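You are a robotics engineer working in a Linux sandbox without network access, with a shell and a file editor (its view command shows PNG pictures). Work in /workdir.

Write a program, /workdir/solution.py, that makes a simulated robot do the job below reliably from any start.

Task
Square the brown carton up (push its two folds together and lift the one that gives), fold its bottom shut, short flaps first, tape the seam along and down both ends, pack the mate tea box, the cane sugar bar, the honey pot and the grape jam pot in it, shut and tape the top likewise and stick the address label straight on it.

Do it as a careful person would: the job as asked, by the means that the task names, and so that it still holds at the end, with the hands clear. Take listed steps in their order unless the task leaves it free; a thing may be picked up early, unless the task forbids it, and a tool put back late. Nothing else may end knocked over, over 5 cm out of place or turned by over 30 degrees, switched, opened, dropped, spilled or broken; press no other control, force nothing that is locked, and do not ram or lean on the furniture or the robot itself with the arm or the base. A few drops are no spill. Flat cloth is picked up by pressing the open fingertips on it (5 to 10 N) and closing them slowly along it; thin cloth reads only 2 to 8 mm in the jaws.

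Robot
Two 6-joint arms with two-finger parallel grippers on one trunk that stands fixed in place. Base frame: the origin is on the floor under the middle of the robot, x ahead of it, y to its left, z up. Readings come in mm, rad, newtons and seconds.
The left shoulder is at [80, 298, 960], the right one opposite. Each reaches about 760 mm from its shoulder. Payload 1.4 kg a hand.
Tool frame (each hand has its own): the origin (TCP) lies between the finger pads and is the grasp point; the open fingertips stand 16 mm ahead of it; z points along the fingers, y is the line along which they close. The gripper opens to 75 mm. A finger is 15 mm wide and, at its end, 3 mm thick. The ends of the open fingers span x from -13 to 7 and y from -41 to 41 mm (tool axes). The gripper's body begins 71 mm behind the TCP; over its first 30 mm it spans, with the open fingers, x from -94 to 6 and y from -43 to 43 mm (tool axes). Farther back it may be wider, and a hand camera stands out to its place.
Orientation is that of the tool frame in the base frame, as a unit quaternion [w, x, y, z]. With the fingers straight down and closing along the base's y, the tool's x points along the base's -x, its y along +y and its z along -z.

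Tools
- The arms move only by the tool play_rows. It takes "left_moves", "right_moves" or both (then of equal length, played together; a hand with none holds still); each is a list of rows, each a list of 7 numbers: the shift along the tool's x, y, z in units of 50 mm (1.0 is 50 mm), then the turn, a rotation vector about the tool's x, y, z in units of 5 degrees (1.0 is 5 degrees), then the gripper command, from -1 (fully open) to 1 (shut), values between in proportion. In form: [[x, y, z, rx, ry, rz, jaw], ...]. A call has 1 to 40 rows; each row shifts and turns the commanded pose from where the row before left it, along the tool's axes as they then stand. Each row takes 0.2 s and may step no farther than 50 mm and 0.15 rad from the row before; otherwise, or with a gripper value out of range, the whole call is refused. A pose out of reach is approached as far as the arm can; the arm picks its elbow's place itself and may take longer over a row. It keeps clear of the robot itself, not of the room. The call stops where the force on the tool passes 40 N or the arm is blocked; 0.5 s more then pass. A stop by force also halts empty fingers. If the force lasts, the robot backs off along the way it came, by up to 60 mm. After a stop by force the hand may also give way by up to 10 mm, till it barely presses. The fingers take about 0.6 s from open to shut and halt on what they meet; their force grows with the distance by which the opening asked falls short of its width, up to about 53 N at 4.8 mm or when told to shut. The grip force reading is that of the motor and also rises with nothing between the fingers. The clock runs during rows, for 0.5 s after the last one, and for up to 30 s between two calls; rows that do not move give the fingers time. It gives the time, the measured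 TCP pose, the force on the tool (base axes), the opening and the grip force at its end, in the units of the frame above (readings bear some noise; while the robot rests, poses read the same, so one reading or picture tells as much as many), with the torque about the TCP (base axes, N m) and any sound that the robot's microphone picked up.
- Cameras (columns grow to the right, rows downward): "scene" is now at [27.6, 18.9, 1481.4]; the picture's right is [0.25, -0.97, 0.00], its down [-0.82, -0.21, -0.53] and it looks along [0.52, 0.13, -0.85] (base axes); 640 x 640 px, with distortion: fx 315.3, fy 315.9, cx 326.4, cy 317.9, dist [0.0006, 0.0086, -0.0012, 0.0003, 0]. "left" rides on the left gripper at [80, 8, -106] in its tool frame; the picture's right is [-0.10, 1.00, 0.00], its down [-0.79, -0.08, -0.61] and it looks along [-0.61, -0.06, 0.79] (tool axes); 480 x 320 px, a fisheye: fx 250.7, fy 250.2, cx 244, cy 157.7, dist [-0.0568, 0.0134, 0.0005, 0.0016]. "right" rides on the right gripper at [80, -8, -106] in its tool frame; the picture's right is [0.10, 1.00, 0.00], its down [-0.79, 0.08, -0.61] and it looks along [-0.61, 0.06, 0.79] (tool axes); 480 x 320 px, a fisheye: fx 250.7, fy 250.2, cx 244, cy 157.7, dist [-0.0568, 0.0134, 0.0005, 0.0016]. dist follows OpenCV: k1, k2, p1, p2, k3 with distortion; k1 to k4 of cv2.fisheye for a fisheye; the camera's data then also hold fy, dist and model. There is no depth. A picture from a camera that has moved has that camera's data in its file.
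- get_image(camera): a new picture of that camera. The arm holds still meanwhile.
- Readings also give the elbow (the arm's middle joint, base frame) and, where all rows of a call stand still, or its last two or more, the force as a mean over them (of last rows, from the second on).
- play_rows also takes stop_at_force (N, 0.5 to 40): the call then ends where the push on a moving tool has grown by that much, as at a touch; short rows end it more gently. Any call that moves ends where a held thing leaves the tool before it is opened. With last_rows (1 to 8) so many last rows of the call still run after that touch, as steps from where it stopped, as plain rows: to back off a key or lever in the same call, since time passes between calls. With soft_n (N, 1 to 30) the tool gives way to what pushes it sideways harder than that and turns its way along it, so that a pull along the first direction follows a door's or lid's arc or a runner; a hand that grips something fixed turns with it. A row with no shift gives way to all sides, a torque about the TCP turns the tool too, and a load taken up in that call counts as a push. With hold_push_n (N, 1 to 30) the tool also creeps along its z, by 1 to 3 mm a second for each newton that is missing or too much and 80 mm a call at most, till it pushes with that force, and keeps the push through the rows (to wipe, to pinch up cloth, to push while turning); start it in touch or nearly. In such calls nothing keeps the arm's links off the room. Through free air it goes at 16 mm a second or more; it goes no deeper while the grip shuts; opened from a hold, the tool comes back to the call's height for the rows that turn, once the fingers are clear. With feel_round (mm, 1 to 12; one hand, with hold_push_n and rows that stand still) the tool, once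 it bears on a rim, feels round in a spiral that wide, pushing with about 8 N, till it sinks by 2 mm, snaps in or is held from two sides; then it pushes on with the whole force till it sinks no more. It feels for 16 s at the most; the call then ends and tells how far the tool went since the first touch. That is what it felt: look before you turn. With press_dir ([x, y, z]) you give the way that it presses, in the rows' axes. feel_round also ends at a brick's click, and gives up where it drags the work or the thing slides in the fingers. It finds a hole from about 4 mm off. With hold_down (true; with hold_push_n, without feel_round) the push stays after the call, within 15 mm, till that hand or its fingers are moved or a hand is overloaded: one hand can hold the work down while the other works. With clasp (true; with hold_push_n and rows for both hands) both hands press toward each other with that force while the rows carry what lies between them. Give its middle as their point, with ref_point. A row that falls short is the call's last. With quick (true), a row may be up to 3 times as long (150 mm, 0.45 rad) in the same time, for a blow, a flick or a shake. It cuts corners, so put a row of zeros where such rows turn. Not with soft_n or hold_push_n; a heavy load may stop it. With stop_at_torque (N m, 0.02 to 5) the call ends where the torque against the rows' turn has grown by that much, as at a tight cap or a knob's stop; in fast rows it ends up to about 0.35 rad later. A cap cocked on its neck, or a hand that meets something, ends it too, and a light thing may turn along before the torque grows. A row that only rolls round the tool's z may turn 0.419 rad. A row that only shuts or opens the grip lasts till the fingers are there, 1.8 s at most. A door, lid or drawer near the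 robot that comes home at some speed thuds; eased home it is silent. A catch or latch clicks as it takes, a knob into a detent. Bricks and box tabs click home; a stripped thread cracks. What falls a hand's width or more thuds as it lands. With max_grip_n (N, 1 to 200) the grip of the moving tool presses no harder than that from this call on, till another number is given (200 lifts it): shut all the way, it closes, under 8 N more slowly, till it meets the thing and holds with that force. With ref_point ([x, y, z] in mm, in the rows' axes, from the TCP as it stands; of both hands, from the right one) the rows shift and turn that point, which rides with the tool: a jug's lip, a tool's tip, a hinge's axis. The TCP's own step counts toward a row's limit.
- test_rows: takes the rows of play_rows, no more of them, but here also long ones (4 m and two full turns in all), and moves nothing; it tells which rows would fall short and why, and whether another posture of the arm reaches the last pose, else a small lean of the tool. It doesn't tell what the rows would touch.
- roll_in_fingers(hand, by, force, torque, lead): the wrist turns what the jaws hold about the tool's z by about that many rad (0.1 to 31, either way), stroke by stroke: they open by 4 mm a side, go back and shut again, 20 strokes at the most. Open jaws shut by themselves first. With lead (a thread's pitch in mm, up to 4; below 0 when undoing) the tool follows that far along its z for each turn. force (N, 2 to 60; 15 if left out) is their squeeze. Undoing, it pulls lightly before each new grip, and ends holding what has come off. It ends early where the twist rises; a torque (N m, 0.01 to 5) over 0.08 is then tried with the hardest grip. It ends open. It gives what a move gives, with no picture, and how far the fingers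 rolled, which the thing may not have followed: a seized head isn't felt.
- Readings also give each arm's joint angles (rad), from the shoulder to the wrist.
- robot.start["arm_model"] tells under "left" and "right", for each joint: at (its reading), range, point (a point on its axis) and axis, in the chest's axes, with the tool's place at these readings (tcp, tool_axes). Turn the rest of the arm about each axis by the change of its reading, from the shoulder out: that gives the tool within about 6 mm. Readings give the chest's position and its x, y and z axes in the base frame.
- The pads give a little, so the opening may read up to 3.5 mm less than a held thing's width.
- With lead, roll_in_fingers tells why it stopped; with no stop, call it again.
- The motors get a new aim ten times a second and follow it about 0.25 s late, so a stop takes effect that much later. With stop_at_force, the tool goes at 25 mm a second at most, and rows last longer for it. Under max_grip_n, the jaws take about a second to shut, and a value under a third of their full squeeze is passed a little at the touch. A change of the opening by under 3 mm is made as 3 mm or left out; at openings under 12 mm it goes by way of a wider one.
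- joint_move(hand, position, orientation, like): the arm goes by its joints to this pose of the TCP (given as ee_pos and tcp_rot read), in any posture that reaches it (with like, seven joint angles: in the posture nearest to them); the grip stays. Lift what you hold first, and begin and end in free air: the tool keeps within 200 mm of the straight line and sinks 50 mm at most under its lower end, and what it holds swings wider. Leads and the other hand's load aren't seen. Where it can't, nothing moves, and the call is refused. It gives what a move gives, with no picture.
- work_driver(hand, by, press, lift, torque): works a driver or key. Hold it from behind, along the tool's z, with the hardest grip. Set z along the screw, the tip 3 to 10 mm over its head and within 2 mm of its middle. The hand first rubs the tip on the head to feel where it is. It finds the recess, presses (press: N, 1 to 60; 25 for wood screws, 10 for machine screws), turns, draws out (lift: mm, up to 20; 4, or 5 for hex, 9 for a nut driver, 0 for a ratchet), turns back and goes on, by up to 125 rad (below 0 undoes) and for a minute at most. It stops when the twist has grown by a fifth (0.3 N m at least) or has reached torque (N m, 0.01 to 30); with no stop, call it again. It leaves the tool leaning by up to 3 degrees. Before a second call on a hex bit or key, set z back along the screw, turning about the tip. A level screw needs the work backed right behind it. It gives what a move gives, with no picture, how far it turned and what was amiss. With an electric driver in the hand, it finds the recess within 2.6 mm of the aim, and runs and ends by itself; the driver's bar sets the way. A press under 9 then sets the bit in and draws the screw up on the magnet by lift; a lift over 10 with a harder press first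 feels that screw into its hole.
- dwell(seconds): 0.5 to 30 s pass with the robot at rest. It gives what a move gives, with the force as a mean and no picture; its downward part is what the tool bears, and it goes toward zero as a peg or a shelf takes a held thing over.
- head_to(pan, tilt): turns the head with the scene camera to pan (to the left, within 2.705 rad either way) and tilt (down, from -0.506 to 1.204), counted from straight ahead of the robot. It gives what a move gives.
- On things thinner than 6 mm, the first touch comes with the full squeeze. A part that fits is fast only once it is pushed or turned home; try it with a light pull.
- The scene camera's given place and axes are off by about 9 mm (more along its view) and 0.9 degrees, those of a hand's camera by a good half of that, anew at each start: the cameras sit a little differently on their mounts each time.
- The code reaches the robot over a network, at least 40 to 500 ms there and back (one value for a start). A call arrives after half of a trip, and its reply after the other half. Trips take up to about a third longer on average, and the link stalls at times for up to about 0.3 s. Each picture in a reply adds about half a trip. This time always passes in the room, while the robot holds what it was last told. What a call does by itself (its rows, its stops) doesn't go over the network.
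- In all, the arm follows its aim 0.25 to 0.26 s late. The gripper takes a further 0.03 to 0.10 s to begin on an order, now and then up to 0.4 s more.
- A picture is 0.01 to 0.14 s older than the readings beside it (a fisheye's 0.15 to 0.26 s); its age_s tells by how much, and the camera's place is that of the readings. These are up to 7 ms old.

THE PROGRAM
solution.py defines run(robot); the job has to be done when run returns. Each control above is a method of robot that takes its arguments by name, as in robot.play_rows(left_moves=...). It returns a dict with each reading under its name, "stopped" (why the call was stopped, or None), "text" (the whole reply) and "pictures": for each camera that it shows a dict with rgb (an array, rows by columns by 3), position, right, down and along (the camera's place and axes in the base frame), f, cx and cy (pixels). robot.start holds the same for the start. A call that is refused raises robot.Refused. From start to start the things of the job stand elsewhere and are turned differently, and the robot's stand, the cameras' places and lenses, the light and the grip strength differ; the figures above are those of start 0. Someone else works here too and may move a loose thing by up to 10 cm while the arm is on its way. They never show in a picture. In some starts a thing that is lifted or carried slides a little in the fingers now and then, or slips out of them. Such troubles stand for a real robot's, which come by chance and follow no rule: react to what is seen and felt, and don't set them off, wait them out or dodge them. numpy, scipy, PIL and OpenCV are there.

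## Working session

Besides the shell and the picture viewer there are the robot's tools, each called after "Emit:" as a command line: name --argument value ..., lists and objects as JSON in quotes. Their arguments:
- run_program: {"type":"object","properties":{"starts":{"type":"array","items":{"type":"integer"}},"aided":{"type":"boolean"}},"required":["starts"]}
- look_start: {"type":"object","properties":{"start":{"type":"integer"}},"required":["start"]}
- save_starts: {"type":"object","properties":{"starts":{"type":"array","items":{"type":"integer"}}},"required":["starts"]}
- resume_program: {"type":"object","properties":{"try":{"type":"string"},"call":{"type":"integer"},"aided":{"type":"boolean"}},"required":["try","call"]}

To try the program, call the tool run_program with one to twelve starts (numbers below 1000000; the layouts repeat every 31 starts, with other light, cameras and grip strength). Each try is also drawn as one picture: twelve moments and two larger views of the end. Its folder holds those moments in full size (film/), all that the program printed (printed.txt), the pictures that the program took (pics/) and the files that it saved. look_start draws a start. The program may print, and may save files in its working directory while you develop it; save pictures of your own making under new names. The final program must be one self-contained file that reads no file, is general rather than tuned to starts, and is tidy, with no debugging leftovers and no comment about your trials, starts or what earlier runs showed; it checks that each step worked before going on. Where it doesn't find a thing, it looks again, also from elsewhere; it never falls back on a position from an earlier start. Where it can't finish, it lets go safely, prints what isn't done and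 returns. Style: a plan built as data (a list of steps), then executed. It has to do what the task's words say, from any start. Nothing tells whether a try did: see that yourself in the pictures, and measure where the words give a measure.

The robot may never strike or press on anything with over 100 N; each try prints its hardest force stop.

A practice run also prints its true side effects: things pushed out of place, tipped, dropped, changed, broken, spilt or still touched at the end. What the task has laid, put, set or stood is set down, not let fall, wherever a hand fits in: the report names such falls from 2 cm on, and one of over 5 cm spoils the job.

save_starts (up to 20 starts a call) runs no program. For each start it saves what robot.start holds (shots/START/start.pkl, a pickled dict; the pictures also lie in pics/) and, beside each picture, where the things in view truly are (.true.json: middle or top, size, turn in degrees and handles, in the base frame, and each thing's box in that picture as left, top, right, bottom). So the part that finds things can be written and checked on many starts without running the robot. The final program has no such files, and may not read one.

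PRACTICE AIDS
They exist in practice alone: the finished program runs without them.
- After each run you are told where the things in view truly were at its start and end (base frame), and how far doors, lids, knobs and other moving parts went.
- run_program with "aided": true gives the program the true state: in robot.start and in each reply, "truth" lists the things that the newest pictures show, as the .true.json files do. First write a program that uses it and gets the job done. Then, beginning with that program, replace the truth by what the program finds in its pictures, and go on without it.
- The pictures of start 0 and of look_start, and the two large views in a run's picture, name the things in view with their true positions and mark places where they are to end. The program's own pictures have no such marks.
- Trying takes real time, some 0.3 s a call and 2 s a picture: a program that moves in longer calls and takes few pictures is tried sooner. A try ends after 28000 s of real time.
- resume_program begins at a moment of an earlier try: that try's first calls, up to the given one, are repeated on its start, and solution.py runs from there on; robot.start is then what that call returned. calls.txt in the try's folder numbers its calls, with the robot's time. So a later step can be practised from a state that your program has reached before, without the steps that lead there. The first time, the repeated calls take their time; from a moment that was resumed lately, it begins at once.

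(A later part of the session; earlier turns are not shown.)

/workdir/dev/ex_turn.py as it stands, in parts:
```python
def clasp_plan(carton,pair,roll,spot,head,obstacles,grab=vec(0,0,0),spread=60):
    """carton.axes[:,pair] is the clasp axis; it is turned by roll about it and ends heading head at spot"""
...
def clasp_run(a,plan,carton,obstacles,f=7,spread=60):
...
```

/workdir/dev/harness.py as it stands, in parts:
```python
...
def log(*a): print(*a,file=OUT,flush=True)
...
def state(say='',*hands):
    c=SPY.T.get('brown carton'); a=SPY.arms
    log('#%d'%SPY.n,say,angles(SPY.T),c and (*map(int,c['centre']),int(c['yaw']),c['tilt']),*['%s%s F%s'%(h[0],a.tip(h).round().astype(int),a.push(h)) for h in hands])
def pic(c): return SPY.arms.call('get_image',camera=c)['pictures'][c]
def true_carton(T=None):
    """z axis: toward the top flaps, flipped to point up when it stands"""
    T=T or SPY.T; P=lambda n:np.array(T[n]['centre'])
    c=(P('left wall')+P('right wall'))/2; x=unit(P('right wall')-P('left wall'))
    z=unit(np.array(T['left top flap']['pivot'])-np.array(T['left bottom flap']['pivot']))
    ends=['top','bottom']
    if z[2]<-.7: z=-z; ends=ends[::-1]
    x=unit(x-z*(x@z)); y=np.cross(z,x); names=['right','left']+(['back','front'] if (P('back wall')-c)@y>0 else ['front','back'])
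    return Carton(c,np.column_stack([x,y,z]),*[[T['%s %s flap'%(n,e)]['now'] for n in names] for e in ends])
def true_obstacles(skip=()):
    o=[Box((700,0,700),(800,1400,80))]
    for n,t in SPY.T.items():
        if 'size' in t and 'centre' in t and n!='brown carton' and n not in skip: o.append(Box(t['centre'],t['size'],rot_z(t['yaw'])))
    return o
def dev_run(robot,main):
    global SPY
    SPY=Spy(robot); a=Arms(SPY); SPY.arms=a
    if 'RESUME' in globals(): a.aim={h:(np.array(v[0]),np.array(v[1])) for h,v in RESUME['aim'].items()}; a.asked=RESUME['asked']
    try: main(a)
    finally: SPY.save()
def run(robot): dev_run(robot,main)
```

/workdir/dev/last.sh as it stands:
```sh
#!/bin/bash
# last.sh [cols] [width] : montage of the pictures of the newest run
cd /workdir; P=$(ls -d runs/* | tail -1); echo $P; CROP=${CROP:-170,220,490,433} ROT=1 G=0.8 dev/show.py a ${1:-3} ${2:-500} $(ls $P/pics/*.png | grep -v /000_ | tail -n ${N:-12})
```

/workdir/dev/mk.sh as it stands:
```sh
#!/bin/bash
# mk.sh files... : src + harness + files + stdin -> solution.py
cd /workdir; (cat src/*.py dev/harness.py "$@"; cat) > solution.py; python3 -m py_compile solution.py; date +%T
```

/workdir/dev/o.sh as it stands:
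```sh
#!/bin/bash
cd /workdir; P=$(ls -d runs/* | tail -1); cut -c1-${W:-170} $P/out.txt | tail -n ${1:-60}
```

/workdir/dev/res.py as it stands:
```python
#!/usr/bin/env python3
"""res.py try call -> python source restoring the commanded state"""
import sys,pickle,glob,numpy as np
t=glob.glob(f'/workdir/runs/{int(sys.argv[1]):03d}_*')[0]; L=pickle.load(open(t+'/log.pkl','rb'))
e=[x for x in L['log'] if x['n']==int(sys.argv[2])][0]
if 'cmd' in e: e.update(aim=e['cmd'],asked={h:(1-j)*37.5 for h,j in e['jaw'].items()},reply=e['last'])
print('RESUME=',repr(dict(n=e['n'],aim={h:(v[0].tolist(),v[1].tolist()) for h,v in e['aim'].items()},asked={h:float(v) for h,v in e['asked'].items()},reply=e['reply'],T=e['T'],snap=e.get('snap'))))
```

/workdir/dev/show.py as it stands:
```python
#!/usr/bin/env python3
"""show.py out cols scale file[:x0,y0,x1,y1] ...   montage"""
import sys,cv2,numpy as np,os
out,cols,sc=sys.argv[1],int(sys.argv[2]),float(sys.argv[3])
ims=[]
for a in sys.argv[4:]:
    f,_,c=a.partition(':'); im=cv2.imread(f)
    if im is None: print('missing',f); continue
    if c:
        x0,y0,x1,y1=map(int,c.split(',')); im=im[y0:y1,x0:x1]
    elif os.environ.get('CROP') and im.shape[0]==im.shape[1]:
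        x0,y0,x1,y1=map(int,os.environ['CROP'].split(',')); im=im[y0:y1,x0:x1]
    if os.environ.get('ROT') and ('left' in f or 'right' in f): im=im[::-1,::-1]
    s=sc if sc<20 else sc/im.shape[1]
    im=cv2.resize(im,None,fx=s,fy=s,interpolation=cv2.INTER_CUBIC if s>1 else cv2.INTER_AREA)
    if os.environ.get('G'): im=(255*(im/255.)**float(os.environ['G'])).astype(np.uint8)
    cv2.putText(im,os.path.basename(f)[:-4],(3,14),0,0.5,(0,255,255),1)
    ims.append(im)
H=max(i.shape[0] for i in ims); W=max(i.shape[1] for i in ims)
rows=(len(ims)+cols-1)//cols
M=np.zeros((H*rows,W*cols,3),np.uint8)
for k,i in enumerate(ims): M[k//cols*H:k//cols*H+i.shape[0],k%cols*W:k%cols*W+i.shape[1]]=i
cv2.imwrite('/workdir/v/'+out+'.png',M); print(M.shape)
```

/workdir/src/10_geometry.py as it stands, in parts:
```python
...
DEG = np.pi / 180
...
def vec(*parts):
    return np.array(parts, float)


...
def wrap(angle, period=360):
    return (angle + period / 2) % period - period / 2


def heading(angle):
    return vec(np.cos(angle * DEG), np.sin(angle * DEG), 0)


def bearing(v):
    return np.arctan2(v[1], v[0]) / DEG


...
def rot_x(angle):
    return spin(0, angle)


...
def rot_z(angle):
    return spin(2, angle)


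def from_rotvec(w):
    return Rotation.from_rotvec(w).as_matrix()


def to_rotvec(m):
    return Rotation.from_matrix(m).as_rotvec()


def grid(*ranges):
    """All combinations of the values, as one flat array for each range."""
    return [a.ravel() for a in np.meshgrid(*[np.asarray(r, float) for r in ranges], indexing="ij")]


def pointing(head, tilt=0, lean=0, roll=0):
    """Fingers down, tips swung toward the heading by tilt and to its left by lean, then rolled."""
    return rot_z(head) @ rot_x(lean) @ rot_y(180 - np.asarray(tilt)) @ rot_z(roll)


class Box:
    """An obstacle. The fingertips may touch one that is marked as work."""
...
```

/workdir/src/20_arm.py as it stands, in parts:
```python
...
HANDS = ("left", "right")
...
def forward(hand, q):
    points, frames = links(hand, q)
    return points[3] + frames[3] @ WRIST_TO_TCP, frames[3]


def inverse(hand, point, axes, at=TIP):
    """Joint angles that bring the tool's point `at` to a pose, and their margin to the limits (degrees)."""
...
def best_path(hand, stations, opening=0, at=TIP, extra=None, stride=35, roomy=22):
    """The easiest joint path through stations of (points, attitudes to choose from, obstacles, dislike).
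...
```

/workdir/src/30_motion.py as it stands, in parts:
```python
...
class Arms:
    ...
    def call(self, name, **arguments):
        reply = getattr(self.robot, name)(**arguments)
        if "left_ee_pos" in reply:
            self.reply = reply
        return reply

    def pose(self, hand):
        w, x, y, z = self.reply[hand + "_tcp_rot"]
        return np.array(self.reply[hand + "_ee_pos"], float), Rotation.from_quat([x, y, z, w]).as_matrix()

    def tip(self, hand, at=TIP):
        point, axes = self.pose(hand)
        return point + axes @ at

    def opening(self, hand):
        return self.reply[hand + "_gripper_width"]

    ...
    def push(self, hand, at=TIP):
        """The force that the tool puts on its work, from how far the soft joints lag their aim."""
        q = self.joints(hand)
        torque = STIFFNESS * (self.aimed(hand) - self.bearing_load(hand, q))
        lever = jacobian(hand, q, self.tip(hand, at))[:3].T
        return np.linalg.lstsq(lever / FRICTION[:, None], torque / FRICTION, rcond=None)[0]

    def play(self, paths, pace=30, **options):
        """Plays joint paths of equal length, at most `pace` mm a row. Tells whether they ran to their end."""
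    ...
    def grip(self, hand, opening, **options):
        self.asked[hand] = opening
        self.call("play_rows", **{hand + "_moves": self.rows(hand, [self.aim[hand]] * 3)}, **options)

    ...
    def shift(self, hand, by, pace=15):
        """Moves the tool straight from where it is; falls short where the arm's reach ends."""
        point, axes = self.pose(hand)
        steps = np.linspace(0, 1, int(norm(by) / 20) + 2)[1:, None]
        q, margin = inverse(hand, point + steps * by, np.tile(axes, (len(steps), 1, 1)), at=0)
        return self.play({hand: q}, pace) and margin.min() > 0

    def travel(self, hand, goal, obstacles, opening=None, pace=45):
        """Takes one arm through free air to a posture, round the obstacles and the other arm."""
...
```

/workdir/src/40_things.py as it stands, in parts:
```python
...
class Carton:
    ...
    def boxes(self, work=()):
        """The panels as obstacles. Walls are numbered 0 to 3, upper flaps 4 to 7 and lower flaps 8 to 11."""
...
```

View /workdir/runs/024_start5/film.png

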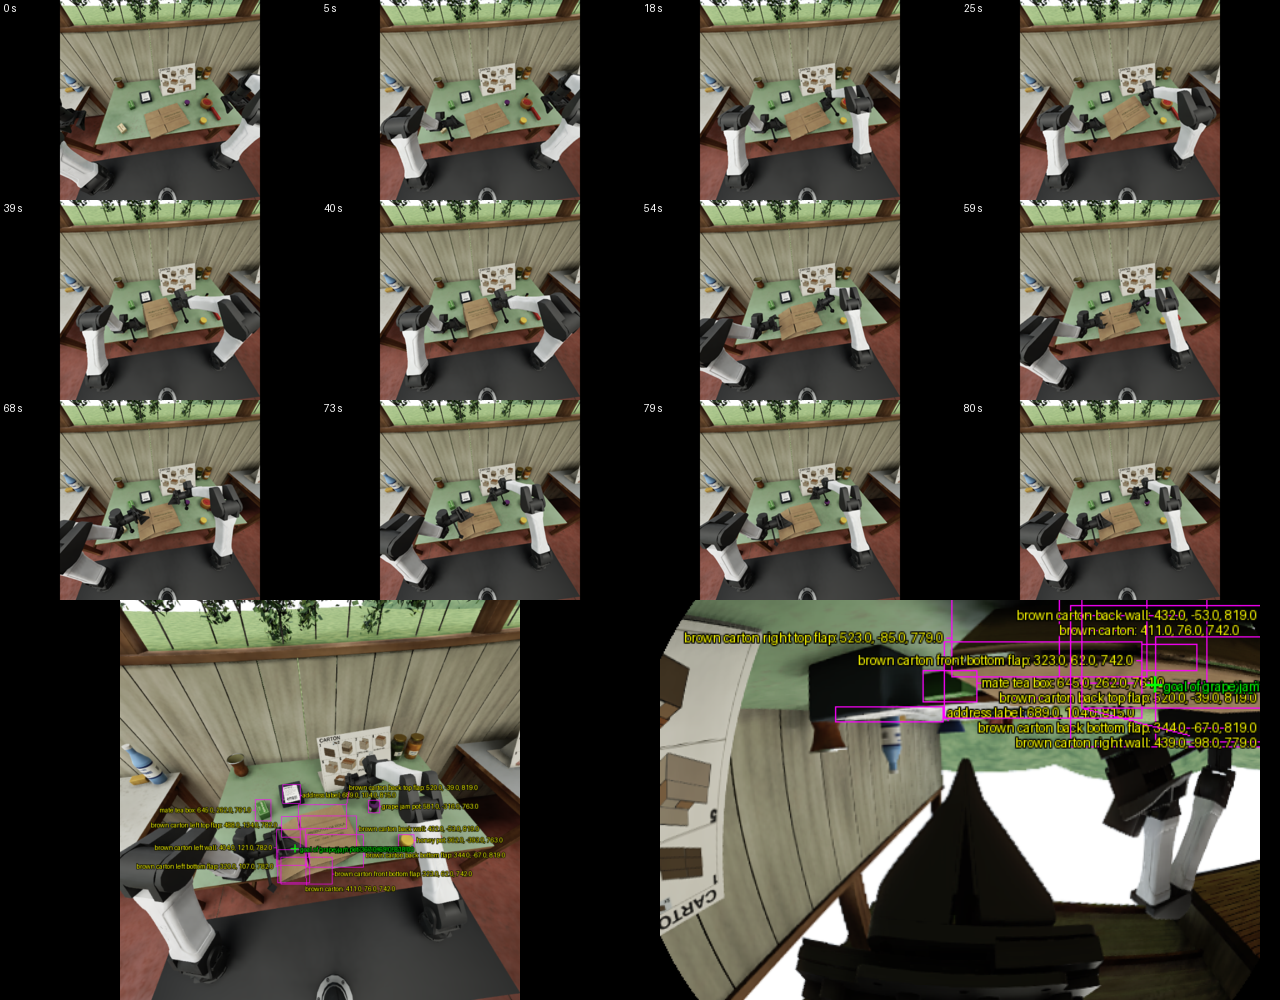

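```bash
cd /workdir; dev/res.py 11 15 > dev/_r.py; dev/mk.sh dev/_r.py <<'EOF'
def main(a):
    u=heading(-79); c=np.array(SPY.T['brown carton']['centre']); B=c+u*110+Z*0
    log(a.pose('right')[1][:,2]*10,a.pose('left')[1][:,2]*10)
    R=pointing(10,0,0,0); p,R=a.pose('right')
    def at(th,s=125):
        d=u*np.cos(th*DEG)+Z*np.sin(th*DEG); n=u*np.sin(th*DEG)-Z*np.cos(th*DEG)
        return inverse('right',B+d*s+n*6,R)[0]
    cur=104
    for peak in (116,128,140):
        a.play({'right':[at(t) for t in np.linspace(cur,peak,6)]},pace=10); pic('scene'); state('peak %d'%peak,'right')
        for th in range(peak-12,60,-12):
            a.play({'right':[at(th+6),at(th)]},pace=8); pic('scene'); state('  back %d'%th,'right'); cur=th
            if SPY.T['right wall']['now']>th+14: break
        a.call('dwell',seconds=10); pic('scene'); state('  dwell','right')
EOF
```

```text
05:30:41
```

Emit:
resume_program --try "011_start5" --call 15 --aided true

```text
start 5: the program ran to its end; ended at 112 s after 42 calls; force stops 0; side effects: farm carton left is still touched; picture: runs/025_start5/film.png
truly, at the start (base frame, mm): brown carton middle [423.0, -1.0, 742.0], turned -76.0 degrees; mate tea box middle [645.0, 262.0, 761.0], turned -159.0 degrees; brown carton inside top [380.0, -11.0, 818.0], turned -76.0 degrees; cane sugar bar middle [397.0, 318.0, 758.0], turned 39.0 degrees; honey pot middle [362.0, -393.0, 763.0], turned 47.0 degrees; grape jam pot middle [581.0, -316.0, 763.0], turned 133.0 degrees; address label middle [689.0, 104.0, 815.0], turned -81.0 degrees; red tape gun middle [504.0, -516.0, 769.0], turned 2.0 degrees; brown carton right bottom flap middle [385.0, -201.0, 744.0], turned to -0.0 degrees (shut 90.0, open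 0.0); brown carton back bottom flap middle [373.0, -167.0, 751.0], turned to 0.0 degrees (shut 90.0, open 0.0); brown carton right wall middle [468.0, -180.0, 744.0], turned to 2.0 degrees (shut 90.0, open 0.0)
truly, at the end (base frame, mm): brown carton middle [433.0, 3.0, 742.0], turned -77.0 degrees; mate tea box middle [645.0, 262.0, 761.0], turned -159.0 degrees; brown carton inside top [390.0, -7.0, 818.0], turned -77.0 degrees; cane sugar bar middle [397.0, 318.0, 758.0], turned 39.0 degrees; honey pot middle [362.0, -393.0, 763.0], turned 47.0 degrees; grape jam pot middle [581.0, -316.0, 763.0], turned 133.0 degrees; address label middle [689.0, 104.0, 815.0], turned -81.0 degrees; brown carton right wall middle [459.0, -112.0, 818.0], turned to 85.8 degrees (shut 90.0, open 0.0); brown carton left wall middle [410.0, 107.0, 819.0], turned to 85.8 degrees (shut 90.0, open 0.0); brown carton right bottom flap middle [376.0, -130.0, 818.0], turned to -0.0 degrees (shut 90.0, open 0.0); brown carton left bottom flap middle [327.0, 88.0, 819.0], turned to 0.0 degrees (shut 90.0, open 0.0); brown carton left top flap middle [493.0, 125.0, 819.0], turned to 0.0 degrees (shut 90.0, open 0.0); brown carton right top flap middle [542.0, -93.0, 818.0], turned to -0.0 degrees (shut 90.0, open 0.0); brown carton front bottom flap middle [347.0, -17.0, 742.0], turned to 0.2 degrees (shut 90.0, open 0.0); brown carton back wall middle [436.0, -8.0, 895.0], turned to 94.2 degrees (shut 90.0, open 0.0); brown carton back bottom flap middle [349.0, -27.0, 895.0], turned to 0.0 degrees (shut 90.0, open 0.0)
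truly, parts that move: brown carton right bottom flap turns from 90 (shut) to 0 (open) degrees: -0 at the start, -0 to -0 on the way, -0 at the end; brown carton back bottom flap turns from 90 (shut) to 0 (open) degrees: 0 at the start, 0 to 0 on the way, 0 at the end; brown carton right wall turns from 90 (shut) to 0 (open) degrees: 2 at the start, 2 to 135 on the way, 85.8 at the end; brown carton left wall turns from 90 (shut) to 0 (open) degrees: 2 at the start, 2 to 135 on the way, 85.8 at the end; brown carton left bottom flap turns from 90 (shut) to 0 (open) degrees: 0 at the start, 0 to 0 on the way, 0 at the end; brown carton left top flap turns from 90 (shut) to 0 (open) degrees: 0 at the start, 0 to 0 on the way, 0 at the end; brown carton front bottom flap turns from 90 (shut) to 0 (open) degrees: 0 at the start, 0 to 0.2 on the way, 0.2 at the end; brown carton front top flap turns from 90 (shut) to 0 (open) degrees: 0 at the start, 0 to 1.3 on the way, 1.3 at the end
```

```bash
cd /workdir; dev/o.sh
```

```text
[ 5.1  2.9 -8.1] [ 3.6 -7.4 -5.7]
#17 peak 116 rw:113 (426, 7, 743, -78, 1) r[438 -61 859] F[ 0.4  1.5 -1.6]
#19   back 104 rw:104 (427, 7, 743, -78, 1) r[444 -81 864] F[-1.   0.4  1. ]
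#21   back 92 rw:92 (426, 7, 743, -78, 1) r[ 448 -105  867] F[-0.6  0.3  0.8]
#23   back 80 rw:82 (426, 7, 742, -78, 0) r[ 451 -131  863] F[-0.1  0.5  0.6]
#25   back 68 rw:73 (426, 6, 742, -78, 0) r[ 456 -155  856] F[-0.   0.4  0. ]
#27   dwell rw:73 (426, 6, 742, -78, 0) r[ 456 -155  856] F[-0.   0.4  0. ]
#29 peak 128 rw:122 (430, 6, 744, -77, 1) r[438 -45 849] F[ 0.4  3.  -2.8]
#31   back 116 rw:117 (427, 6, 744, -79, 1) r[438 -56 855] F[-1.3  0.2  1.7]
#33   back 104 rw:105 (426, 5, 743, -79, 1) r[443 -81 863] F[-0.8  0.2  1.2]
#35   back 92 rw:93 (426, 5, 743, -79, 0) r[ 446 -105  865] F[-0.8 -0.   1.3]
#37   back 80 rw:84 (426, 5, 742, -79, 0) r[ 451 -129  862] F[-0.6 -0.   1.3]
#39   back 68 rw:74 (426, 5, 742, -79, 0) r[ 455 -153  856] F[-0.1  0.2  0.4]
#41   dwell rw:74 (426, 4, 742, -79, 0) r[ 455 -153  856] F[-0.1  0.3  0.3]
#43 peak 140 ft:1 rw:135 (436, -5, 748, -77, 4) r[442 -39 835] F[ 0.5  5.7 -5.2]
#45   back 128 ft:1 rw:133 (436, -3, 748, -77, 3) r[439 -37 845] F[-1.6  1.2  0.9]
#47   back 116 ft:1 rw:119 (433, 3, 742, -77, 0) r[440 -53 857] F[-1.2 -0.2  1.3]
#49   back 104 ft:1 rw:107 (433, 3, 742, -77, 0) r[444 -78 866] F[-0.7 -0.1  0.8]
#51   back 92 ft:1 rw:95 (433, 3, 742, -77, 0) r[ 448 -103  867] F[-0.9 -0.3  1.4]
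#53   back 80 ft:1 rw:86 (433, 3, 742, -77, 0) r[ 450 -129  863] F[-0.2 -0.1  0.8]
#55   back 68 ft:1 rw:86 (433, 3, 742, -77, 0) r[ 456 -152  858] F[ 0.4  0.3 -0.5]
#57   dwell ft:1 rw:86 (433, 3, 742, -77, 0) r[ 456 -153  858] F[ 0.5  0.5 -0.5]
```

```bash
cd /workdir; dev/res.py 25 57 > dev/_r.py; dev/mk.sh dev/_r.py dev/ex_turn.py <<'EOF'
def main(a):
    u=heading(-77); o=true_obstacles()
    a.shift('left',-u*50+Z*30); a.shift('right',u*30); pic('scene'); state('free')
    c=true_carton(); c.axes=rot_z(-77)@rot_x(-90)
    for spot,head in (((450,-50),-40),((450,-20),-60),((430,0),-79)):
        t=time.time(); p=clasp_plan(c,0,-90,spot,head,o,c.axes.T@vec(0,0,15)); log(head,p and p[-1],time.time()-t)
        if p and p[0]<5: break
    clasp_run(a,p,c,o)
EOF
grep -c . runs/025_start5/calls.txt; tail -2 runs/025_start5/calls.txt | cut -c1-150
```

```text
05:35:19
57
56 111.0 s dwell
57 111.4 s get_image
```

Emit:
resume_program --try "025_start5" --call 57 --aided true

```text
start 5: the program ran to its end; ended at 151 s after 16 calls; force stops 0; side effects: none; picture: runs/026_start5/film.png
truly, at the start (base frame, mm): brown carton middle [423.0, -1.0, 742.0], turned -76.0 degrees; mate tea box middle [645.0, 262.0, 761.0], turned -159.0 degrees; brown carton inside top [380.0, -11.0, 818.0], turned -76.0 degrees; cane sugar bar middle [397.0, 318.0, 758.0], turned 39.0 degrees; honey pot middle [362.0, -393.0, 763.0], turned 47.0 degrees; grape jam pot middle [581.0, -316.0, 763.0], turned 133.0 degrees; address label middle [689.0, 104.0, 815.0], turned -81.0 degrees; red tape gun middle [504.0, -516.0, 769.0], turned 2.0 degrees; brown carton right bottom flap middle [385.0, -201.0, 744.0], turned to -0.0 degrees (shut 90.0, open 0.0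); brown carton back bottom flap middle [373.0, -167.0, 751.0], turned to 0.0 degrees (shut 90.0, open 0.0); brown carton right wall middle [468.0, -180.0, 744.0], turned to 2.0 degrees (shut 90.0, open 0.0)
truly, at the end (base frame, mm): brown carton middle [456.0, -91.0, 866.0], turned 8.0 degrees; mate tea box middle [645.0, 262.0, 761.0], turned -159.0 degrees; brown carton inside top [446.0, -15.0, 911.0], turned 8.0 degrees; cane sugar bar middle [397.0, 318.0, 758.0], turned 39.0 degrees; honey pot middle [362.0, -393.0, 763.0], turned 47.0 degrees; grape jam pot middle [581.0, -316.0, 763.0], turned 133.0 degrees; address label middle [689.0, 104.0, 815.0], turned -81.0 degrees; brown carton left wall middle [367.0, -32.0, 866.0], turned to 65.2 degrees (shut 90.0, open 0.0); brown carton left top flap middle [367.0, -32.0, 782.0], turned to 0.0 degrees (shut 90.0, open 0.0); brown carton left bottom flap middle [368.0, -32.0, 951.0], turned to 1.4 degrees (shut 90.0, open 0.0); brown carton right wall middle [589.0, -3.0, 866.0], turned to 65.2 degrees (shut 90.0, open 0.0); brown carton front bottom flap middle [456.0, -91.0, 955.0], turned to 0.2 degrees (shut 90.0, open 0.0); brown carton front top flap middle [456.0, -90.0, 778.0], turned to 1.1 degrees (shut 90.0, open 0.0); brown carton right bottom flap middle [588.0, -3.0, 951.0], turned to 0.0 degrees (shut 90.0, open 0.0); brown carton back wall middle [499.0, 56.0, 866.0], turned to 114.8 degrees (shut 90.0, open 0.0); brown carton right top flap middle [588.0, -3.0, 782.0], turned to -0.0 degrees (shut 90.0, open 0.0)
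truly, parts that move: brown carton right bottom flap turns from 90 (shut) to 0 (open) degrees: -0 at the start, -0 to -0 on the way, 0 at the end; brown carton back bottom flap turns from 90 (shut) to 0 (open) degrees: 0 at the start, 0 to 0 on the way, 0 at the end; brown carton right wall turns from 90 (shut) to 0 (open) degrees: 2 at the start, 2 to 135 on the way, 65.2 at the end; brown carton left wall turns from 90 (shut) to 0 (open) degrees: 104.2 at the start, 59.7 to 135 on the way, 65.2 at the end; brown carton left bottom flap turns from 90 (shut) to 0 (open) degrees: 0 at the start, 0 to 1.4 on the way, 1.4 at the end; brown carton left top flap turns from 90 (shut) to 0 (open) degrees: 0 at the start, 0 to 0 on the way, 0 at the end; brown carton right top flap turns from 90 (shut) to 0 (open) degrees: -0 at the start, -0 to -0 on the way, -0 at the end; brown carton back wall turns from 90 (shut) to 0 (open) degrees: 75.8 at the start, 45 to 120.3 on the way, 114.8 at the end
```

```bash
cd /workdir; dev/o.sh; dev/last.sh 3 450
```

```text
#60 free ft:1 rw:86 (433, 3, 742, -77, 0)
-40 (np.float64(0.5379575772606806), np.float64(1.4338844441115846)) 0.4119291305541992
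clasp (np.float64(0.5379575772606806), np.float64(1.4338844441115846)) left 45 [32.5 32.5 25.  17.5 10.  10.  10.  10.  10.  17.5 17.5 25.  25. ]
#63 at ft:1 rw:86 (433, 3, 742, -77, 0) l[400 138 832] F[ 2.6 -1.9 -1.7] r[ 466 -144  835] F[ 0.3  0.6 -0.2]
#64 touch ft:1 rw:86 (441, 7, 742, -72, 0) l[409 106 829] F[ 3.2 -3.5 -2.3] r[ 464 -114  829] F[-0.2  2.9 -0.5]
#65 clasp ft:1 rw:84 (442, 6, 745, -72, 2) l[409 104 838] F[ 2.8 -6.8 -0.3] r[ 461 -113  834] F[-1.   6.7  1.2]
#66 lift ft:1 rw:60 (404, 13, 821, -57, 30) l[400  94 925] F[ 0.8 -1.6  0.7] r[ 451 -102  919] F[-0.3  2.8  0.9]
#67 turn ft:1 rw:60 (405, -49, 877, -8, 89) l[395  68 929] F[ 1.7 -1.5  0.1] r[487 -96 918] F[1.2 1.8 0.1]
#69 turn ft:1 rw:66 (451, -89, 866, 5, 90) l[392  34 930] F[ 1.8 -2.8 -1.3] r[516 -89 907] F[ 0.4  0.9 -0.2]
#71 down lb:1 ft:1 rw:65 (456, -91, 866, 8, 90) l[395  30 895] F[-0.1  0.6 -0.2] r[516 -89 876] F[ 0.4  1.3 -0.8]
#73 off lb:1 ft:1 rw:65 (456, -91, 866, 8, 90) l[348  53 863] F[-1.   2.   1.2] r[ 570 -131  866] F[0.7 0.2 0.4]
runs/026_start5
(600, 1350, 3)
```

View /workdir/v/a.png

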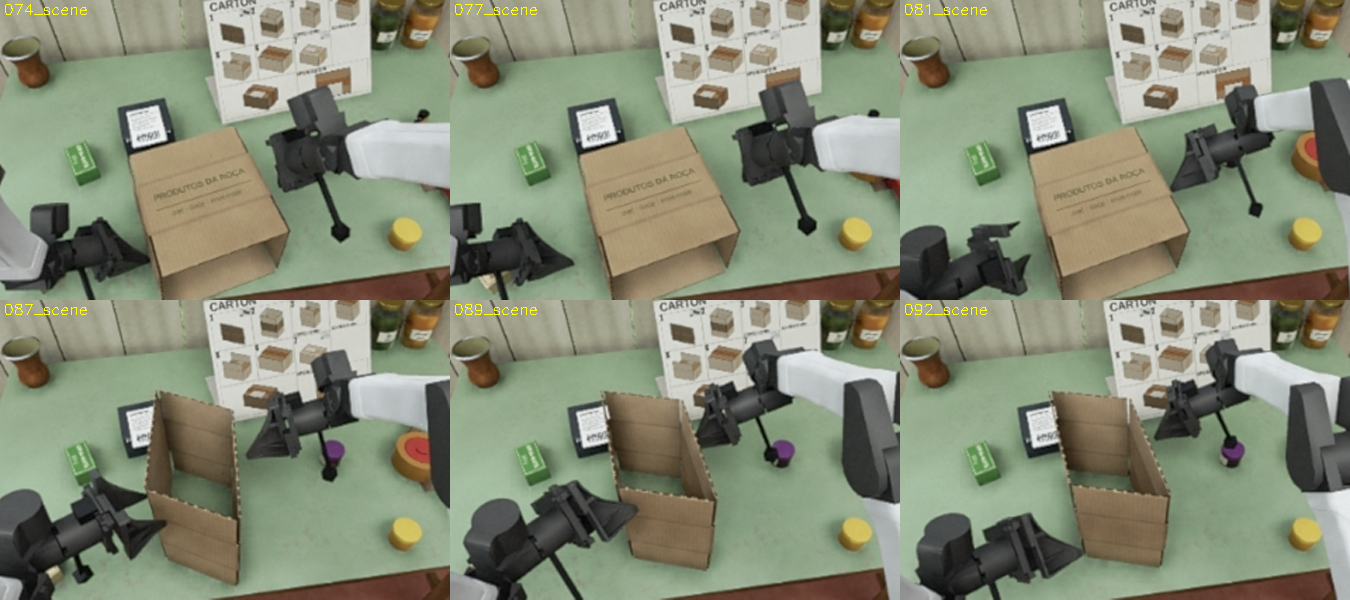

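```bash
cd /workdir
dev/res.py 26 73 > dev/_r.py; dev/mk.sh dev/_r.py <<'EOF'
def main(a):
    o=true_obstacles(); c=true_carton(); F=SPY.T['front bottom flap']; log(F)
    x=heading(8); n=heading(-82); H=vec(456,-91,916)
    def st(ang,s,gap):
        d=Z*np.cos(ang*DEG)-n*np.sin(ang*DEG); m=n*np.cos(ang*DEG)+Z*np.sin(ang*DEG)
        return H+d*s+m*(4+gap),d,m
    a.shift('right',Z*150)
    # pinch and lift
    tl=np.arange(-10,61,10)
    S=[(H+Z*z,np.array([pointing(8,t,0,r) for t in tl for r in (0,180)]),o,0) for z in (110,45,100)]
    q,pk,w=best_path('right',S,40); log(w,pk)
    a.travel('right',q[0],o+c.boxes(),40); a.play({'right':q[1]},pace=15); pic('scene'); state('over','right')
    a.grip('right',0); pic('scene'); state('pinched %.1f'%a.opening('right'),'right')
    p,R=forward('right',q[1])
    for dz in (20,40,60,80):
        a.play({'right':inverse('right',p+Z*dz,R,at=0)[0]},pace=10); pic('scene'); state('lift %d'%dz,'right')
    a.play({'right':q[1]},pace=10); pic('scene'); state('down','right')
    a.grip('right',40); a.play({'right':q[0]},pace=15); pic('scene'); state('off','right')
EOF
```

```text
05:39:43
```

Emit:
resume_program --try "026_start5" --call 73 --aided true

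```text
start 5: the program ran to its end; ended at 180 s after 19 calls; force stops 0; side effects: none; picture: runs/027_start5/film.png
truly, at the start (base frame, mm): brown carton middle [423.0, -1.0, 742.0], turned -76.0 degrees; mate tea box middle [645.0, 262.0, 761.0], turned -159.0 degrees; brown carton inside top [380.0, -11.0, 818.0], turned -76.0 degrees; cane sugar bar middle [397.0, 318.0, 758.0], turned 39.0 degrees; honey pot middle [362.0, -393.0, 763.0], turned 47.0 degrees; grape jam pot middle [581.0, -316.0, 763.0], turned 133.0 degrees; address label middle [689.0, 104.0, 815.0], turned -81.0 degrees; red tape gun middle [504.0, -516.0, 769.0], turned 2.0 degrees; brown carton right bottom flap middle [385.0, -201.0, 744.0], turned to -0.0 degrees (shut 90.0, open 0.0); brown carton back bottom flap middle [373.0, -167.0, 751.0], turned to 0.0 degrees (shut 90.0, open 0.0); brown carton right wall middle [468.0, -180.0, 744.0], turned to 2.0 degrees (shut 90.0, open 0.0)
truly, at the end (base frame, mm): brown carton middle [457.0, -96.0, 866.0], turned 11.0 degrees; mate tea box middle [645.0, 262.0, 761.0], turned -159.0 degrees; brown carton inside top [442.0, -21.0, 911.0], turned 11.0 degrees; cane sugar bar middle [397.0, 318.0, 758.0], turned 39.0 degrees; honey pot middle [362.0, -393.0, 763.0], turned 47.0 degrees; grape jam pot middle [581.0, -316.0, 763.0], turned 133.0 degrees; address label middle [689.0, 104.0, 815.0], turned -81.0 degrees; brown carton front bottom flap middle [457.0, -95.0, 955.0], turned to 1.4 degrees (shut 90.0, open 0.0); brown carton left wall middle [354.0, -40.0, 866.0], turned to 73.2 degrees (shut 90.0, open 0.0); brown carton left bottom flap middle [354.0, -40.0, 951.0], turned to 0.4 degrees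 (shut 90.0, open 0.0); brown carton back wall middle [471.0, 57.0, 866.0], turned to 106.8 degrees (shut 90.0, open 0.0); brown carton left top flap middle [354.0, -40.0, 782.0], turned to 0.0 degrees (shut 90.0, open 0.0); brown carton back top flap middle [471.0, 56.0, 778.0], turned to 0.9 degrees (shut 90.0, open 0.0); brown carton back bottom flap middle [471.0, 57.0, 955.0], turned to 0.0 degrees (shut 90.0, open 0.0); brown carton right bottom flap middle [574.0, 2.0, 951.0], turned to 0.0 degrees (shut 90.0, open 0.0); brown carton front top flap middle [457.0, -95.0, 778.0], turned to 1.1 degrees (shut 90.0, open 0.0)
truly, parts that move: brown carton right bottom flap turns from 90 (shut) to 0 (open) degrees: -0 at the start, -0 to -0 on the way, 0 at the end; brown carton back bottom flap turns from 90 (shut) to 0 (open) degrees: 0 at the start, 0 to 0 on the way, 0 at the end; brown carton right wall turns from 90 (shut) to 0 (open) degrees: 2 at the start, 2 to 85.8 on the way, 73.2 at the end; brown carton left wall turns from 90 (shut) to 0 (open) degrees: 85.8 at the start, 59.7 to 85.8 on the way, 73.2 at the end; brown carton left bottom flap turns from 90 (shut) to 0 (open) degrees: 0 at the start, 0 to 1.4 on the way, 0.4 at the end; brown carton left top flap turns from 90 (shut) to 0 (open) degrees: 0 at the start, 0 to 0 on the way, 0 at the end; brown carton right top flap turns from 90 (shut) to 0 (open) degrees: -0 at the start, -0 to -0 on the way, -0 at the end; brown carton front bottom flap turns from 90 (shut) to 0 (open) degrees: 0.2 at the start, -1.4 to 3.8 on the way, 1.4 at the end
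```

```bash
cd /workdir; W=250 dev/o.sh; N=8 dev/last.sh 4 350
```

```text
{'name': 'brown carton front bottom flap', 'centre': [456.0, -91.0, 955.0], 'handles': [[421.0, -96.0, 985.0]], 'moves': 'turns', 'axis': [-0.99, -0.14, 0.0], 'pivot': [456.0, -91.0, 917.0], 'now': 0.2, 'shut_open': [90.0, 0.0], 'n': 73}
0.0 [np.int64(14), np.int64(12), np.int64(14)]
#77 over lb:1 ft:1 rw:65 (456, -91, 866, 8, 90) r[457 -92 964] F[ 0.4  0.2 -0.7]
#79 pinched 2.4 fb:4 ft:1 rw:65 (456, -91, 867, 11, 90) r[457 -92 964] F[ 0.4  0.2 -0.7]
#81 lift 20 fb:1 ft:1 rw:65 (454, -95, 878, 11, 93) r[456 -93 975] F[-1.9 -0.3  2. ]
#83 lift 40 fb:-1 ft:1 rw:65 (449, -102, 892, 11, 97) r[453 -95 989] F[-1.   0.1  2.5]
#85 lift 60 fb:-1 ft:1 rw:65 (449, -102, 911, 11, 97) r[ 453  -94 1008] F[-1.4 -0.   2.6]
#87 lift 80 fb:-1 ft:1 rw:65 (450, -102, 932, 11, 97) r[ 454  -94 1029] F[-1.3  0.   2.4]
#89 down fb:3 ft:1 rw:65 (456, -93, 869, 11, 91) r[457 -92 966] F[ 1.3  0.5 -1.3]
#92 off fb:1 ft:1 rw:73 (457, -96, 866, 11, 90) r[ 457  -93 1021] F[-1.5 -0.3  1.8]
runs/027_start5
(466, 1400, 3)
```

View /workdir/v/a.png

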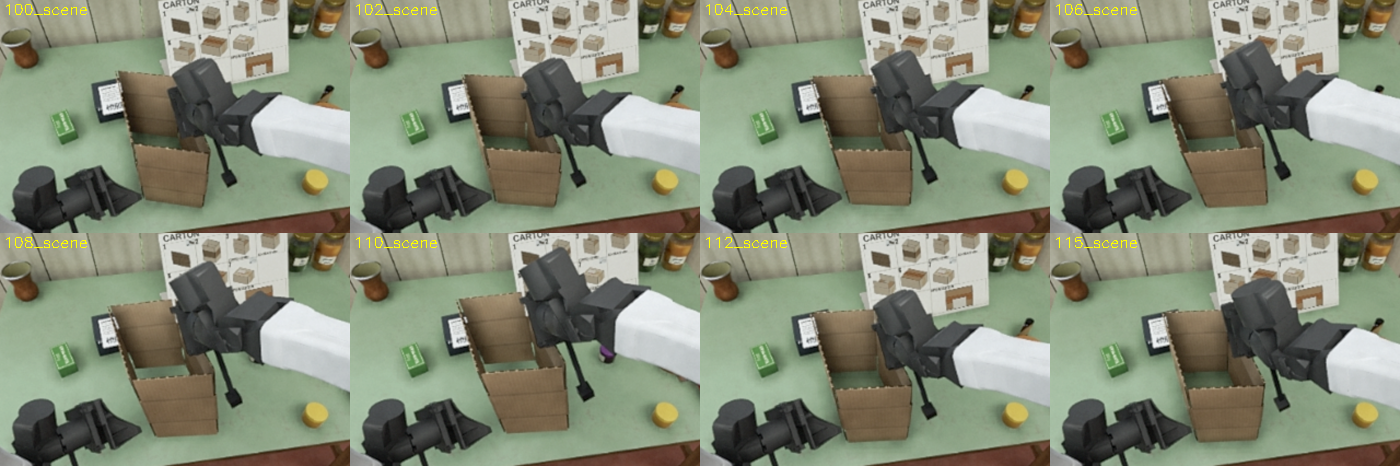

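```bash
cd /workdir; cat > src/40_things.py <<'EOF'
# ---------------------------------------------------------------- the things of the job

LENGTH, WIDTH, HEIGHT, FLAP, CARD = 224.0, 154.0, 101.0, 75.0, 4.0


class Carton:
    """The carton: its middle, its axes (x along the long walls, z through the ends) and its corner angle.

    Flap angles count from open (0) to shut (90), for the ends +z and -z and the walls +x, -x, +y and -y."""

    def __init__(self, centre, axes, upper=(0, 0, 0, 0), lower=(0, 0, 0, 0), corner=90):
        self.centre, self.axes, self.corner = np.asarray(centre, float), axes, corner
        self.upper, self.lower = list(upper), list(lower)

    def but(self, **changes):
        return Carton(**{**vars(self), **changes})

    def wall(self, index):
        """Middle, outward normal and width of a wall."""
        sign, across = (1, -1)[index % 2], self.axes @ heading(self.corner)
        if index < 2:
            return self.centre + sign * self.axes[:, 0] * LENGTH / 2, sign * np.cross(across, self.axes[:, 2]), WIDTH
        return self.centre + sign * across * WIDTH / 2, sign * self.axes[:, 1], LENGTH

    def flap(self, index, angle, end=1):
        """Middle of the hinge, direction from it to the free edge and outward normal of a flap."""
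        middle, normal, _ = self.wall(index)
        up, cos, sin = self.axes[:, 2] * end, np.cos(angle * DEG), np.sin(angle * DEG)
        return middle + up * (HEIGHT / 2 - CARD * (index < 2)), up * cos - normal * sin, normal * cos + up * sin

    def boxes(self, work=()):
        """The panels as obstacles. Walls are numbered 0 to 3, upper flaps 4 to 7 and lower flaps 8 to 11."""
        parts = []
        for index in range(4):
            middle, normal, width = self.wall(index)
            parts.append((middle, normal, self.axes[:, 2], width + CARD, HEIGHT))
        for end, angles in ((1, self.upper), (-1, self.lower)):
            for index, angle in enumerate(angles):
                hinge, along, normal = self.flap(index, angle, end)
                parts.append((hinge + along * FLAP / 2, normal, along, self.wall(index)[2] - 6, FLAP))
        return [Box(middle, (CARD, width, length), np.column_stack([normal, np.cross(along, normal), along]), k in work)
                for k, (middle, normal, along, width, length) in enumerate(parts)]

    def depth(self):
        """How far its lowest point lies under its middle."""
        return max(self.centre[2] - box.centre[2] + np.abs(box.axes[2]) @ box.half for box in self.boxes())


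EOF
python3 - <<'EOF'
import re
s=open('/workdir/dev/harness.py').read()
a=s.index('def true_carton'); b=s.index('def true_obstacles')
s=s[:a]+'''def true_carton(T=None):
    """z axis: toward the bottom flaps, or up when it stands; from the newest truth of any parts"""
    T=T or SPY.T; fl={k:v for k,v in T.items() if k.endswith('flap')}; new=max(v['n'] for v in fl.values())
    from scipy.optimize import least_squares
    idx={'right':0,'left':1,'back':2,'front':3}
    th=T['right wall' if T['right wall']['n']>=T.get('left wall',{'n':-1})['n'] else 'left wall']['now']
    def build(p):
        ang=lambda e:[T.get('%s %s flap'%(n,e),{'now':0})['now'] for n in idx]
        return Carton(p[:3],from_rotvec(p[3:]),ang('bottom'),ang('top'),th)
    def res(p):
        c=build(p); r=[]
        for k,v in T.items():
            w=k.split(); wt=1 if v['n']>=new else 1e-3
            if k=='brown carton': r+=list((c.wall(3)[0]-v['centre'])*wt)
            elif w[-1]=='wall': r+=list((c.wall(idx[w[0]])[0]-v['centre'])*wt)
            elif w[-1]=='flap':
                h,d,n=c.flap(idx[w[0]],v['now'],1 if w[1]=='bottom' else -1); r+=list((h-v['pivot'])*wt)+list((h+d*37.5-v['centre'])*wt)
        return np.array(r)
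    s=min((least_squares(res,np.r_[T['brown carton']['centre'],to_rotvec(rot_z(y)@rot_x(r))]) for y in (-80,10,100) for r in (0,90,170)),key=lambda s:s.cost)
    c=build(s.x)
    if c.axes[2,2]<-.7: c=Carton(c.centre,c.axes*vec(1,-1,-1),[c.lower[i] for i in (0,1,3,2)],[c.upper[i] for i in (0,1,3,2)],180-th)
    return c
def cs(c): return 'C%s yaw %.0f up %s corner %.0f U%s L%s'%(c.centre.round().astype(int),bearing(c.axes[:,0]),(c.axes[:,2]*57.3).round().astype(int),c.corner,np.round(c.upper).astype(int),np.round(c.lower).astype(int))
def see(say='',*hands):
    pic('scene'); a=SPY.arms; c=true_carton(); log('#%d'%SPY.n,say,cs(c),*['%s%s F%s'%(h[0],a.tip(h).round().astype(int),a.push(h)) for h in hands]); return c
'''+s[b:]
open('/workdir/dev/harness.py','w').write(s)
EOF
cat > dev/ex_fold.py <<'EOF'
def carry(a,c,goal,o):
    best=None
    for h in HANDS:
      for k in (2,3):
        for t in range(-60,61,15):
          for r in (0,180):
            hinge,d,n=c.flap(k,0); p=c.axes.T@(hinge+d*48-c.centre); R=pointing(0,t,0,r)
            sw=wrap(bearing(goal.axes[:,0])-bearing(c.axes[:,0]))
            S=[(c.centre,c.axes,60),(c.centre,c.axes,0)]+[(c.centre+(goal.centre-c.centre)*f+Z*30,rot_z(sw*f)@c.axes,0) for f in np.linspace(0,1,5)]+[(goal.centre,goal.axes,0),(goal.centre,goal.axes,60)]
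            q,_,w=best_path(h,[(m+A@p-(A@R)[:,2]*b*0+Z*b,A@R,o,0) for m,A,b in S],40)
            w+=abs(t)/200
            if best is None or w<best[0]: best=w,h,q
    w,h,q=best; log('carry',w,h)
    a.travel(h,q[0],o+c.boxes(),40); a.play({h:q[1]},pace=15); a.grip(h,0); a.play({h:q[2:-2]},pace=20); a.play({h:q[-2]},pace=10); a.grip(h,40); a.play({h:q[-1]},pace=15)
def fold_plan(c,pair,angles,o,s=58):
    """both hands push a pair of flaps with closed tips"""
    P={}
    k0=2*pair; left=k0+int(c.wall(k0)[1][1]<0); ks={'left':left,'right':left^1}
    for h in HANDS:
        k=ks[h]; hd=bearing(-c.wall(k)[1]); tl,ln,ro=grid(range(0,76,15),(-30,-15,0,15,30),range(0,360,30)); A=pointing(hd,tl,ln,ro); st=[]
        mid=Box(c.centre-c.wall(k)[1]*300,(600,1500,1500),rot_z(hd),True)
        for ang,gap in angles:
            up=list(c.upper); up[k0]=up[k0+1]=ang; cc=c.but(upper=up); hinge,d,n=cc.flap(k,ang)
            st.append((hinge+d*s+n*(5+gap),A,o+cc.boxes(work=[4+k])+[mid],(ln/30)**2*.1))
        q,pk,w=best_path(h,st,0,roomy=10); P[h]=q; log(h,'strain %.1f'%w,np.c_[tl,ln,ro][pk].astype(int).tolist())
    return P
EOF
dev/res.py 27 92 > dev/_r.py; dev/mk.sh dev/_r.py dev/ex_fold.py <<'EOF'
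def main(a):
    o=true_obstacles(); c=see('start')
    carry(a,c,c.but(centre=vec(450,-30,c.centre[2]),axes=rot_z(-50)),o); c=see('carried')
    A=[(0,25),(0,0)]+[(x,0) for x in range(15,136,15)]
    P=fold_plan(c,0,A,o)
    a.shift('right',Z*30)
    for h in HANDS: a.travel(h,P[h][0],o+c.boxes(),0)
    for k in range(1,8): a.play({h:P[h][k] for h in HANDS},pace=10); see('fold %d'%A[k][0],*HANDS)
    for k in (6,5,4,3): a.play({h:P[h][k] for h in HANDS},pace=10); see('back %d'%A[k][0],*HANDS)
    a.play({h:P[h][4:8] for h in HANDS},pace=10)
    for k in range(8,11): a.play({h:P[h][k] for h in HANDS},pace=10); see('fold %d'%A[k][0],*HANDS)
    for k in (9,8,7,6,5): a.play({h:P[h][k] for h in HANDS},pace=10); see('back %d'%A[k][0],*HANDS)
EOF
```

```text
05:42:42
```

Emit:
resume_program --try "027_start5" --call 92 --aided true

```text
start 5: the program crashed; ended at 180 s after 1 calls; force stops 0; side effects: none; picture: runs/028_start5/film.png
truly, at the start (base frame, mm): brown carton middle [423.0, -1.0, 742.0], turned -76.0 degrees; mate tea box middle [645.0, 262.0, 761.0], turned -159.0 degrees; brown carton inside top [380.0, -11.0, 818.0], turned -76.0 degrees; cane sugar bar middle [397.0, 318.0, 758.0], turned 39.0 degrees; honey pot middle [362.0, -393.0, 763.0], turned 47.0 degrees; grape jam pot middle [581.0, -316.0, 763.0], turned 133.0 degrees; address label middle [689.0, 104.0, 815.0], turned -81.0 degrees; red tape gun middle [504.0, -516.0, 769.0], turned 2.0 degrees; brown carton right bottom flap middle [385.0, -201.0, 744.0], turned to -0.0 degrees (shut 90.0, open 0.0); brown carton back bottom flap middle [373.0, -167.0, 751.0], turned to 0.0 degrees (shut 90.0, open 0.0); brown carton right wall middle [468.0, -180.0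, 744.0], turned to 2.0 degrees (shut 90.0, open 0.0)
truly, at the end (base frame, mm): brown carton middle [457.0, -96.0, 866.0], turned 11.0 degrees; mate tea box middle [645.0, 262.0, 761.0], turned -159.0 degrees; brown carton inside top [442.0, -21.0, 911.0], turned 11.0 degrees; honey pot middle [362.0, -393.0, 763.0], turned 47.0 degrees; grape jam pot middle [581.0, -316.0, 763.0], turned 133.0 degrees; address label middle [689.0, 104.0, 815.0], turned -81.0 degrees; brown carton front bottom flap middle [457.0, -95.0, 955.0], turned to 1.4 degrees (shut 90.0, open 0.0); brown carton left wall middle [354.0, -40.0, 866.0], turned to 73.2 degrees (shut 90.0, open 0.0); brown carton left bottom flap middle [354.0, -40.0, 951.0], turned to 0.4 degrees (shut 90.0, open 0.0); brown carton back wall middle [471.0, 57.0, 866.0], turned to 106.8 degrees (shut 90.0, open 0.0); brown carton left top flap middle [354.0, -40.0, 782.0], turned to 0.0 degrees (shut 90.0, open 0.0); brown carton back top flap middle [471.0, 56.0, 778.0], turned to 0.9 degrees (shut 90.0, open 0.0); brown carton back bottom flap middle [471.0, 57.0, 955.0], turned to 0.0 degrees (shut 90.0, open 0.0); brown carton right bottom flap middle [574.0, 2.0, 951.0], turned to 0.0 degrees (shut 90.0, open 0.0); brown carton front top flap middle [457.0, -95.0, 778.0], turned to 1.1 degrees (shut 90.0, open 0.0); brown carton right wall middle [574.0, 2.0, 866.0], turned to 73.2 degrees (shut 90.0, open 0.0)
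truly, parts that move: brown carton right bottom flap turns from 90 (shut) to 0 (open) degrees: -0 at the start, -0 to -0 on the way, 0 at the end; brown carton back bottom flap turns from 90 (shut) to 0 (open) degrees: 0 at the start, 0 to 0 on the way, 0 at the end; brown carton right wall turns from 90 (shut) to 0 (open) degrees: 2 at the start, 2 to 73.2 on the way, 73.2 at the end; brown carton left wall turns from 90 (shut) to 0 (open) degrees: 65.2 at the start, 65.2 to 73.2 on the way, 73.2 at the end; brown carton left top flap turns from 90 (shut) to 0 (open) degrees: 0 at the start, 0 to 0 on the way, 0 at the end; brown carton left bottom flap turns from 90 (shut) to 0 (open) degrees: 1.4 at the start, 0.4 to 1.4 on the way, 0.4 at the end; brown carton front bottom flap turns from 90 (shut) to 0 (open) degrees: 0.2 at the start, -1.4 to 3.8 on the way, 1.4 at the end; brown carton front top flap turns from 90 (shut) to 0 (open) degrees: 1.1 at the start, 1.1 to 1.1 on the way, 1.1 at the end
on.py", line 509, in dev_run
    try: main(a)
         ~~~~^^^
  File "solution.py", line 540, in main
    o=true_obstacles(); c=see('start')
                          ~~~^^^^^^^^^
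  File "solution.py", line 499, in see
    pic('scene'); a=SPY.arms; c=true_carton(); log('#%d'%SPY.n,say,cs(c),*['%s%s F%s'%(h[0],a.tip(h).round().astype(int),a.push(h)) for h in hands]); return c
                                ~~~~~~~~~~~^^
  File "solution.py", line 493, in true_carton
    s=min((least_squares(res,np.r_[T['brown carton']['centre'],to_rotvec(rot_z(y)@rot_x(r))]) for y in (-80,10,100) for r in (0,90,170)),key=lambda s:s.cost)
  File "solution.py", line 493, in <genexpr>
    s=min((least_squares(res,np.r_[T['brown carton']['centre'],to_rotvec(rot_z(y)@rot_x(r))]) for y in (-80,10,100) for r in (0,90,170)),key=lambda s:s.cost)
           ~~~~~~~~~~~~~^^^^^^^^^^^^^^^^^^^^^^^^^^^^^^^^^^^^^^^^^^^^^^^^^^^^^^^^^^^^^^^^^^^^^
    return func(*args, **kwargs)
    vector_fun = VectorFunction(
        fun_wrapped,
    ...<6 lines>...
        workers=workers
    )
    self._update_fun()
    ~~~~~~~~~~~~~~~~^^
    self.f = self.fun_wrapped(xp_copy(self.x))
             ~~~~~~~~~~~~~~~~^^^^^^^^^^^^^^^^^
    return np.atleast_1d(self.fun(x))
                         ~~~~~~~~^^^
    return self.f(x, *self.args, **self.kwargs)
           ~~~~~~^^^^^^^^^^^^^^^^^^^^^^^^^^^^^^
  File "solution.py", line 487, in res
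    w=k.split(); wt=1 if v['n']>=new else 1e-3
                         ~^^^^^
KeyError: 'n'
```

```bash
cd /workdir; W=250 dev/o.sh; N=22 dev/last.sh 6 240
```

```text
runs/028_start5
(160, 1440, 3)
```

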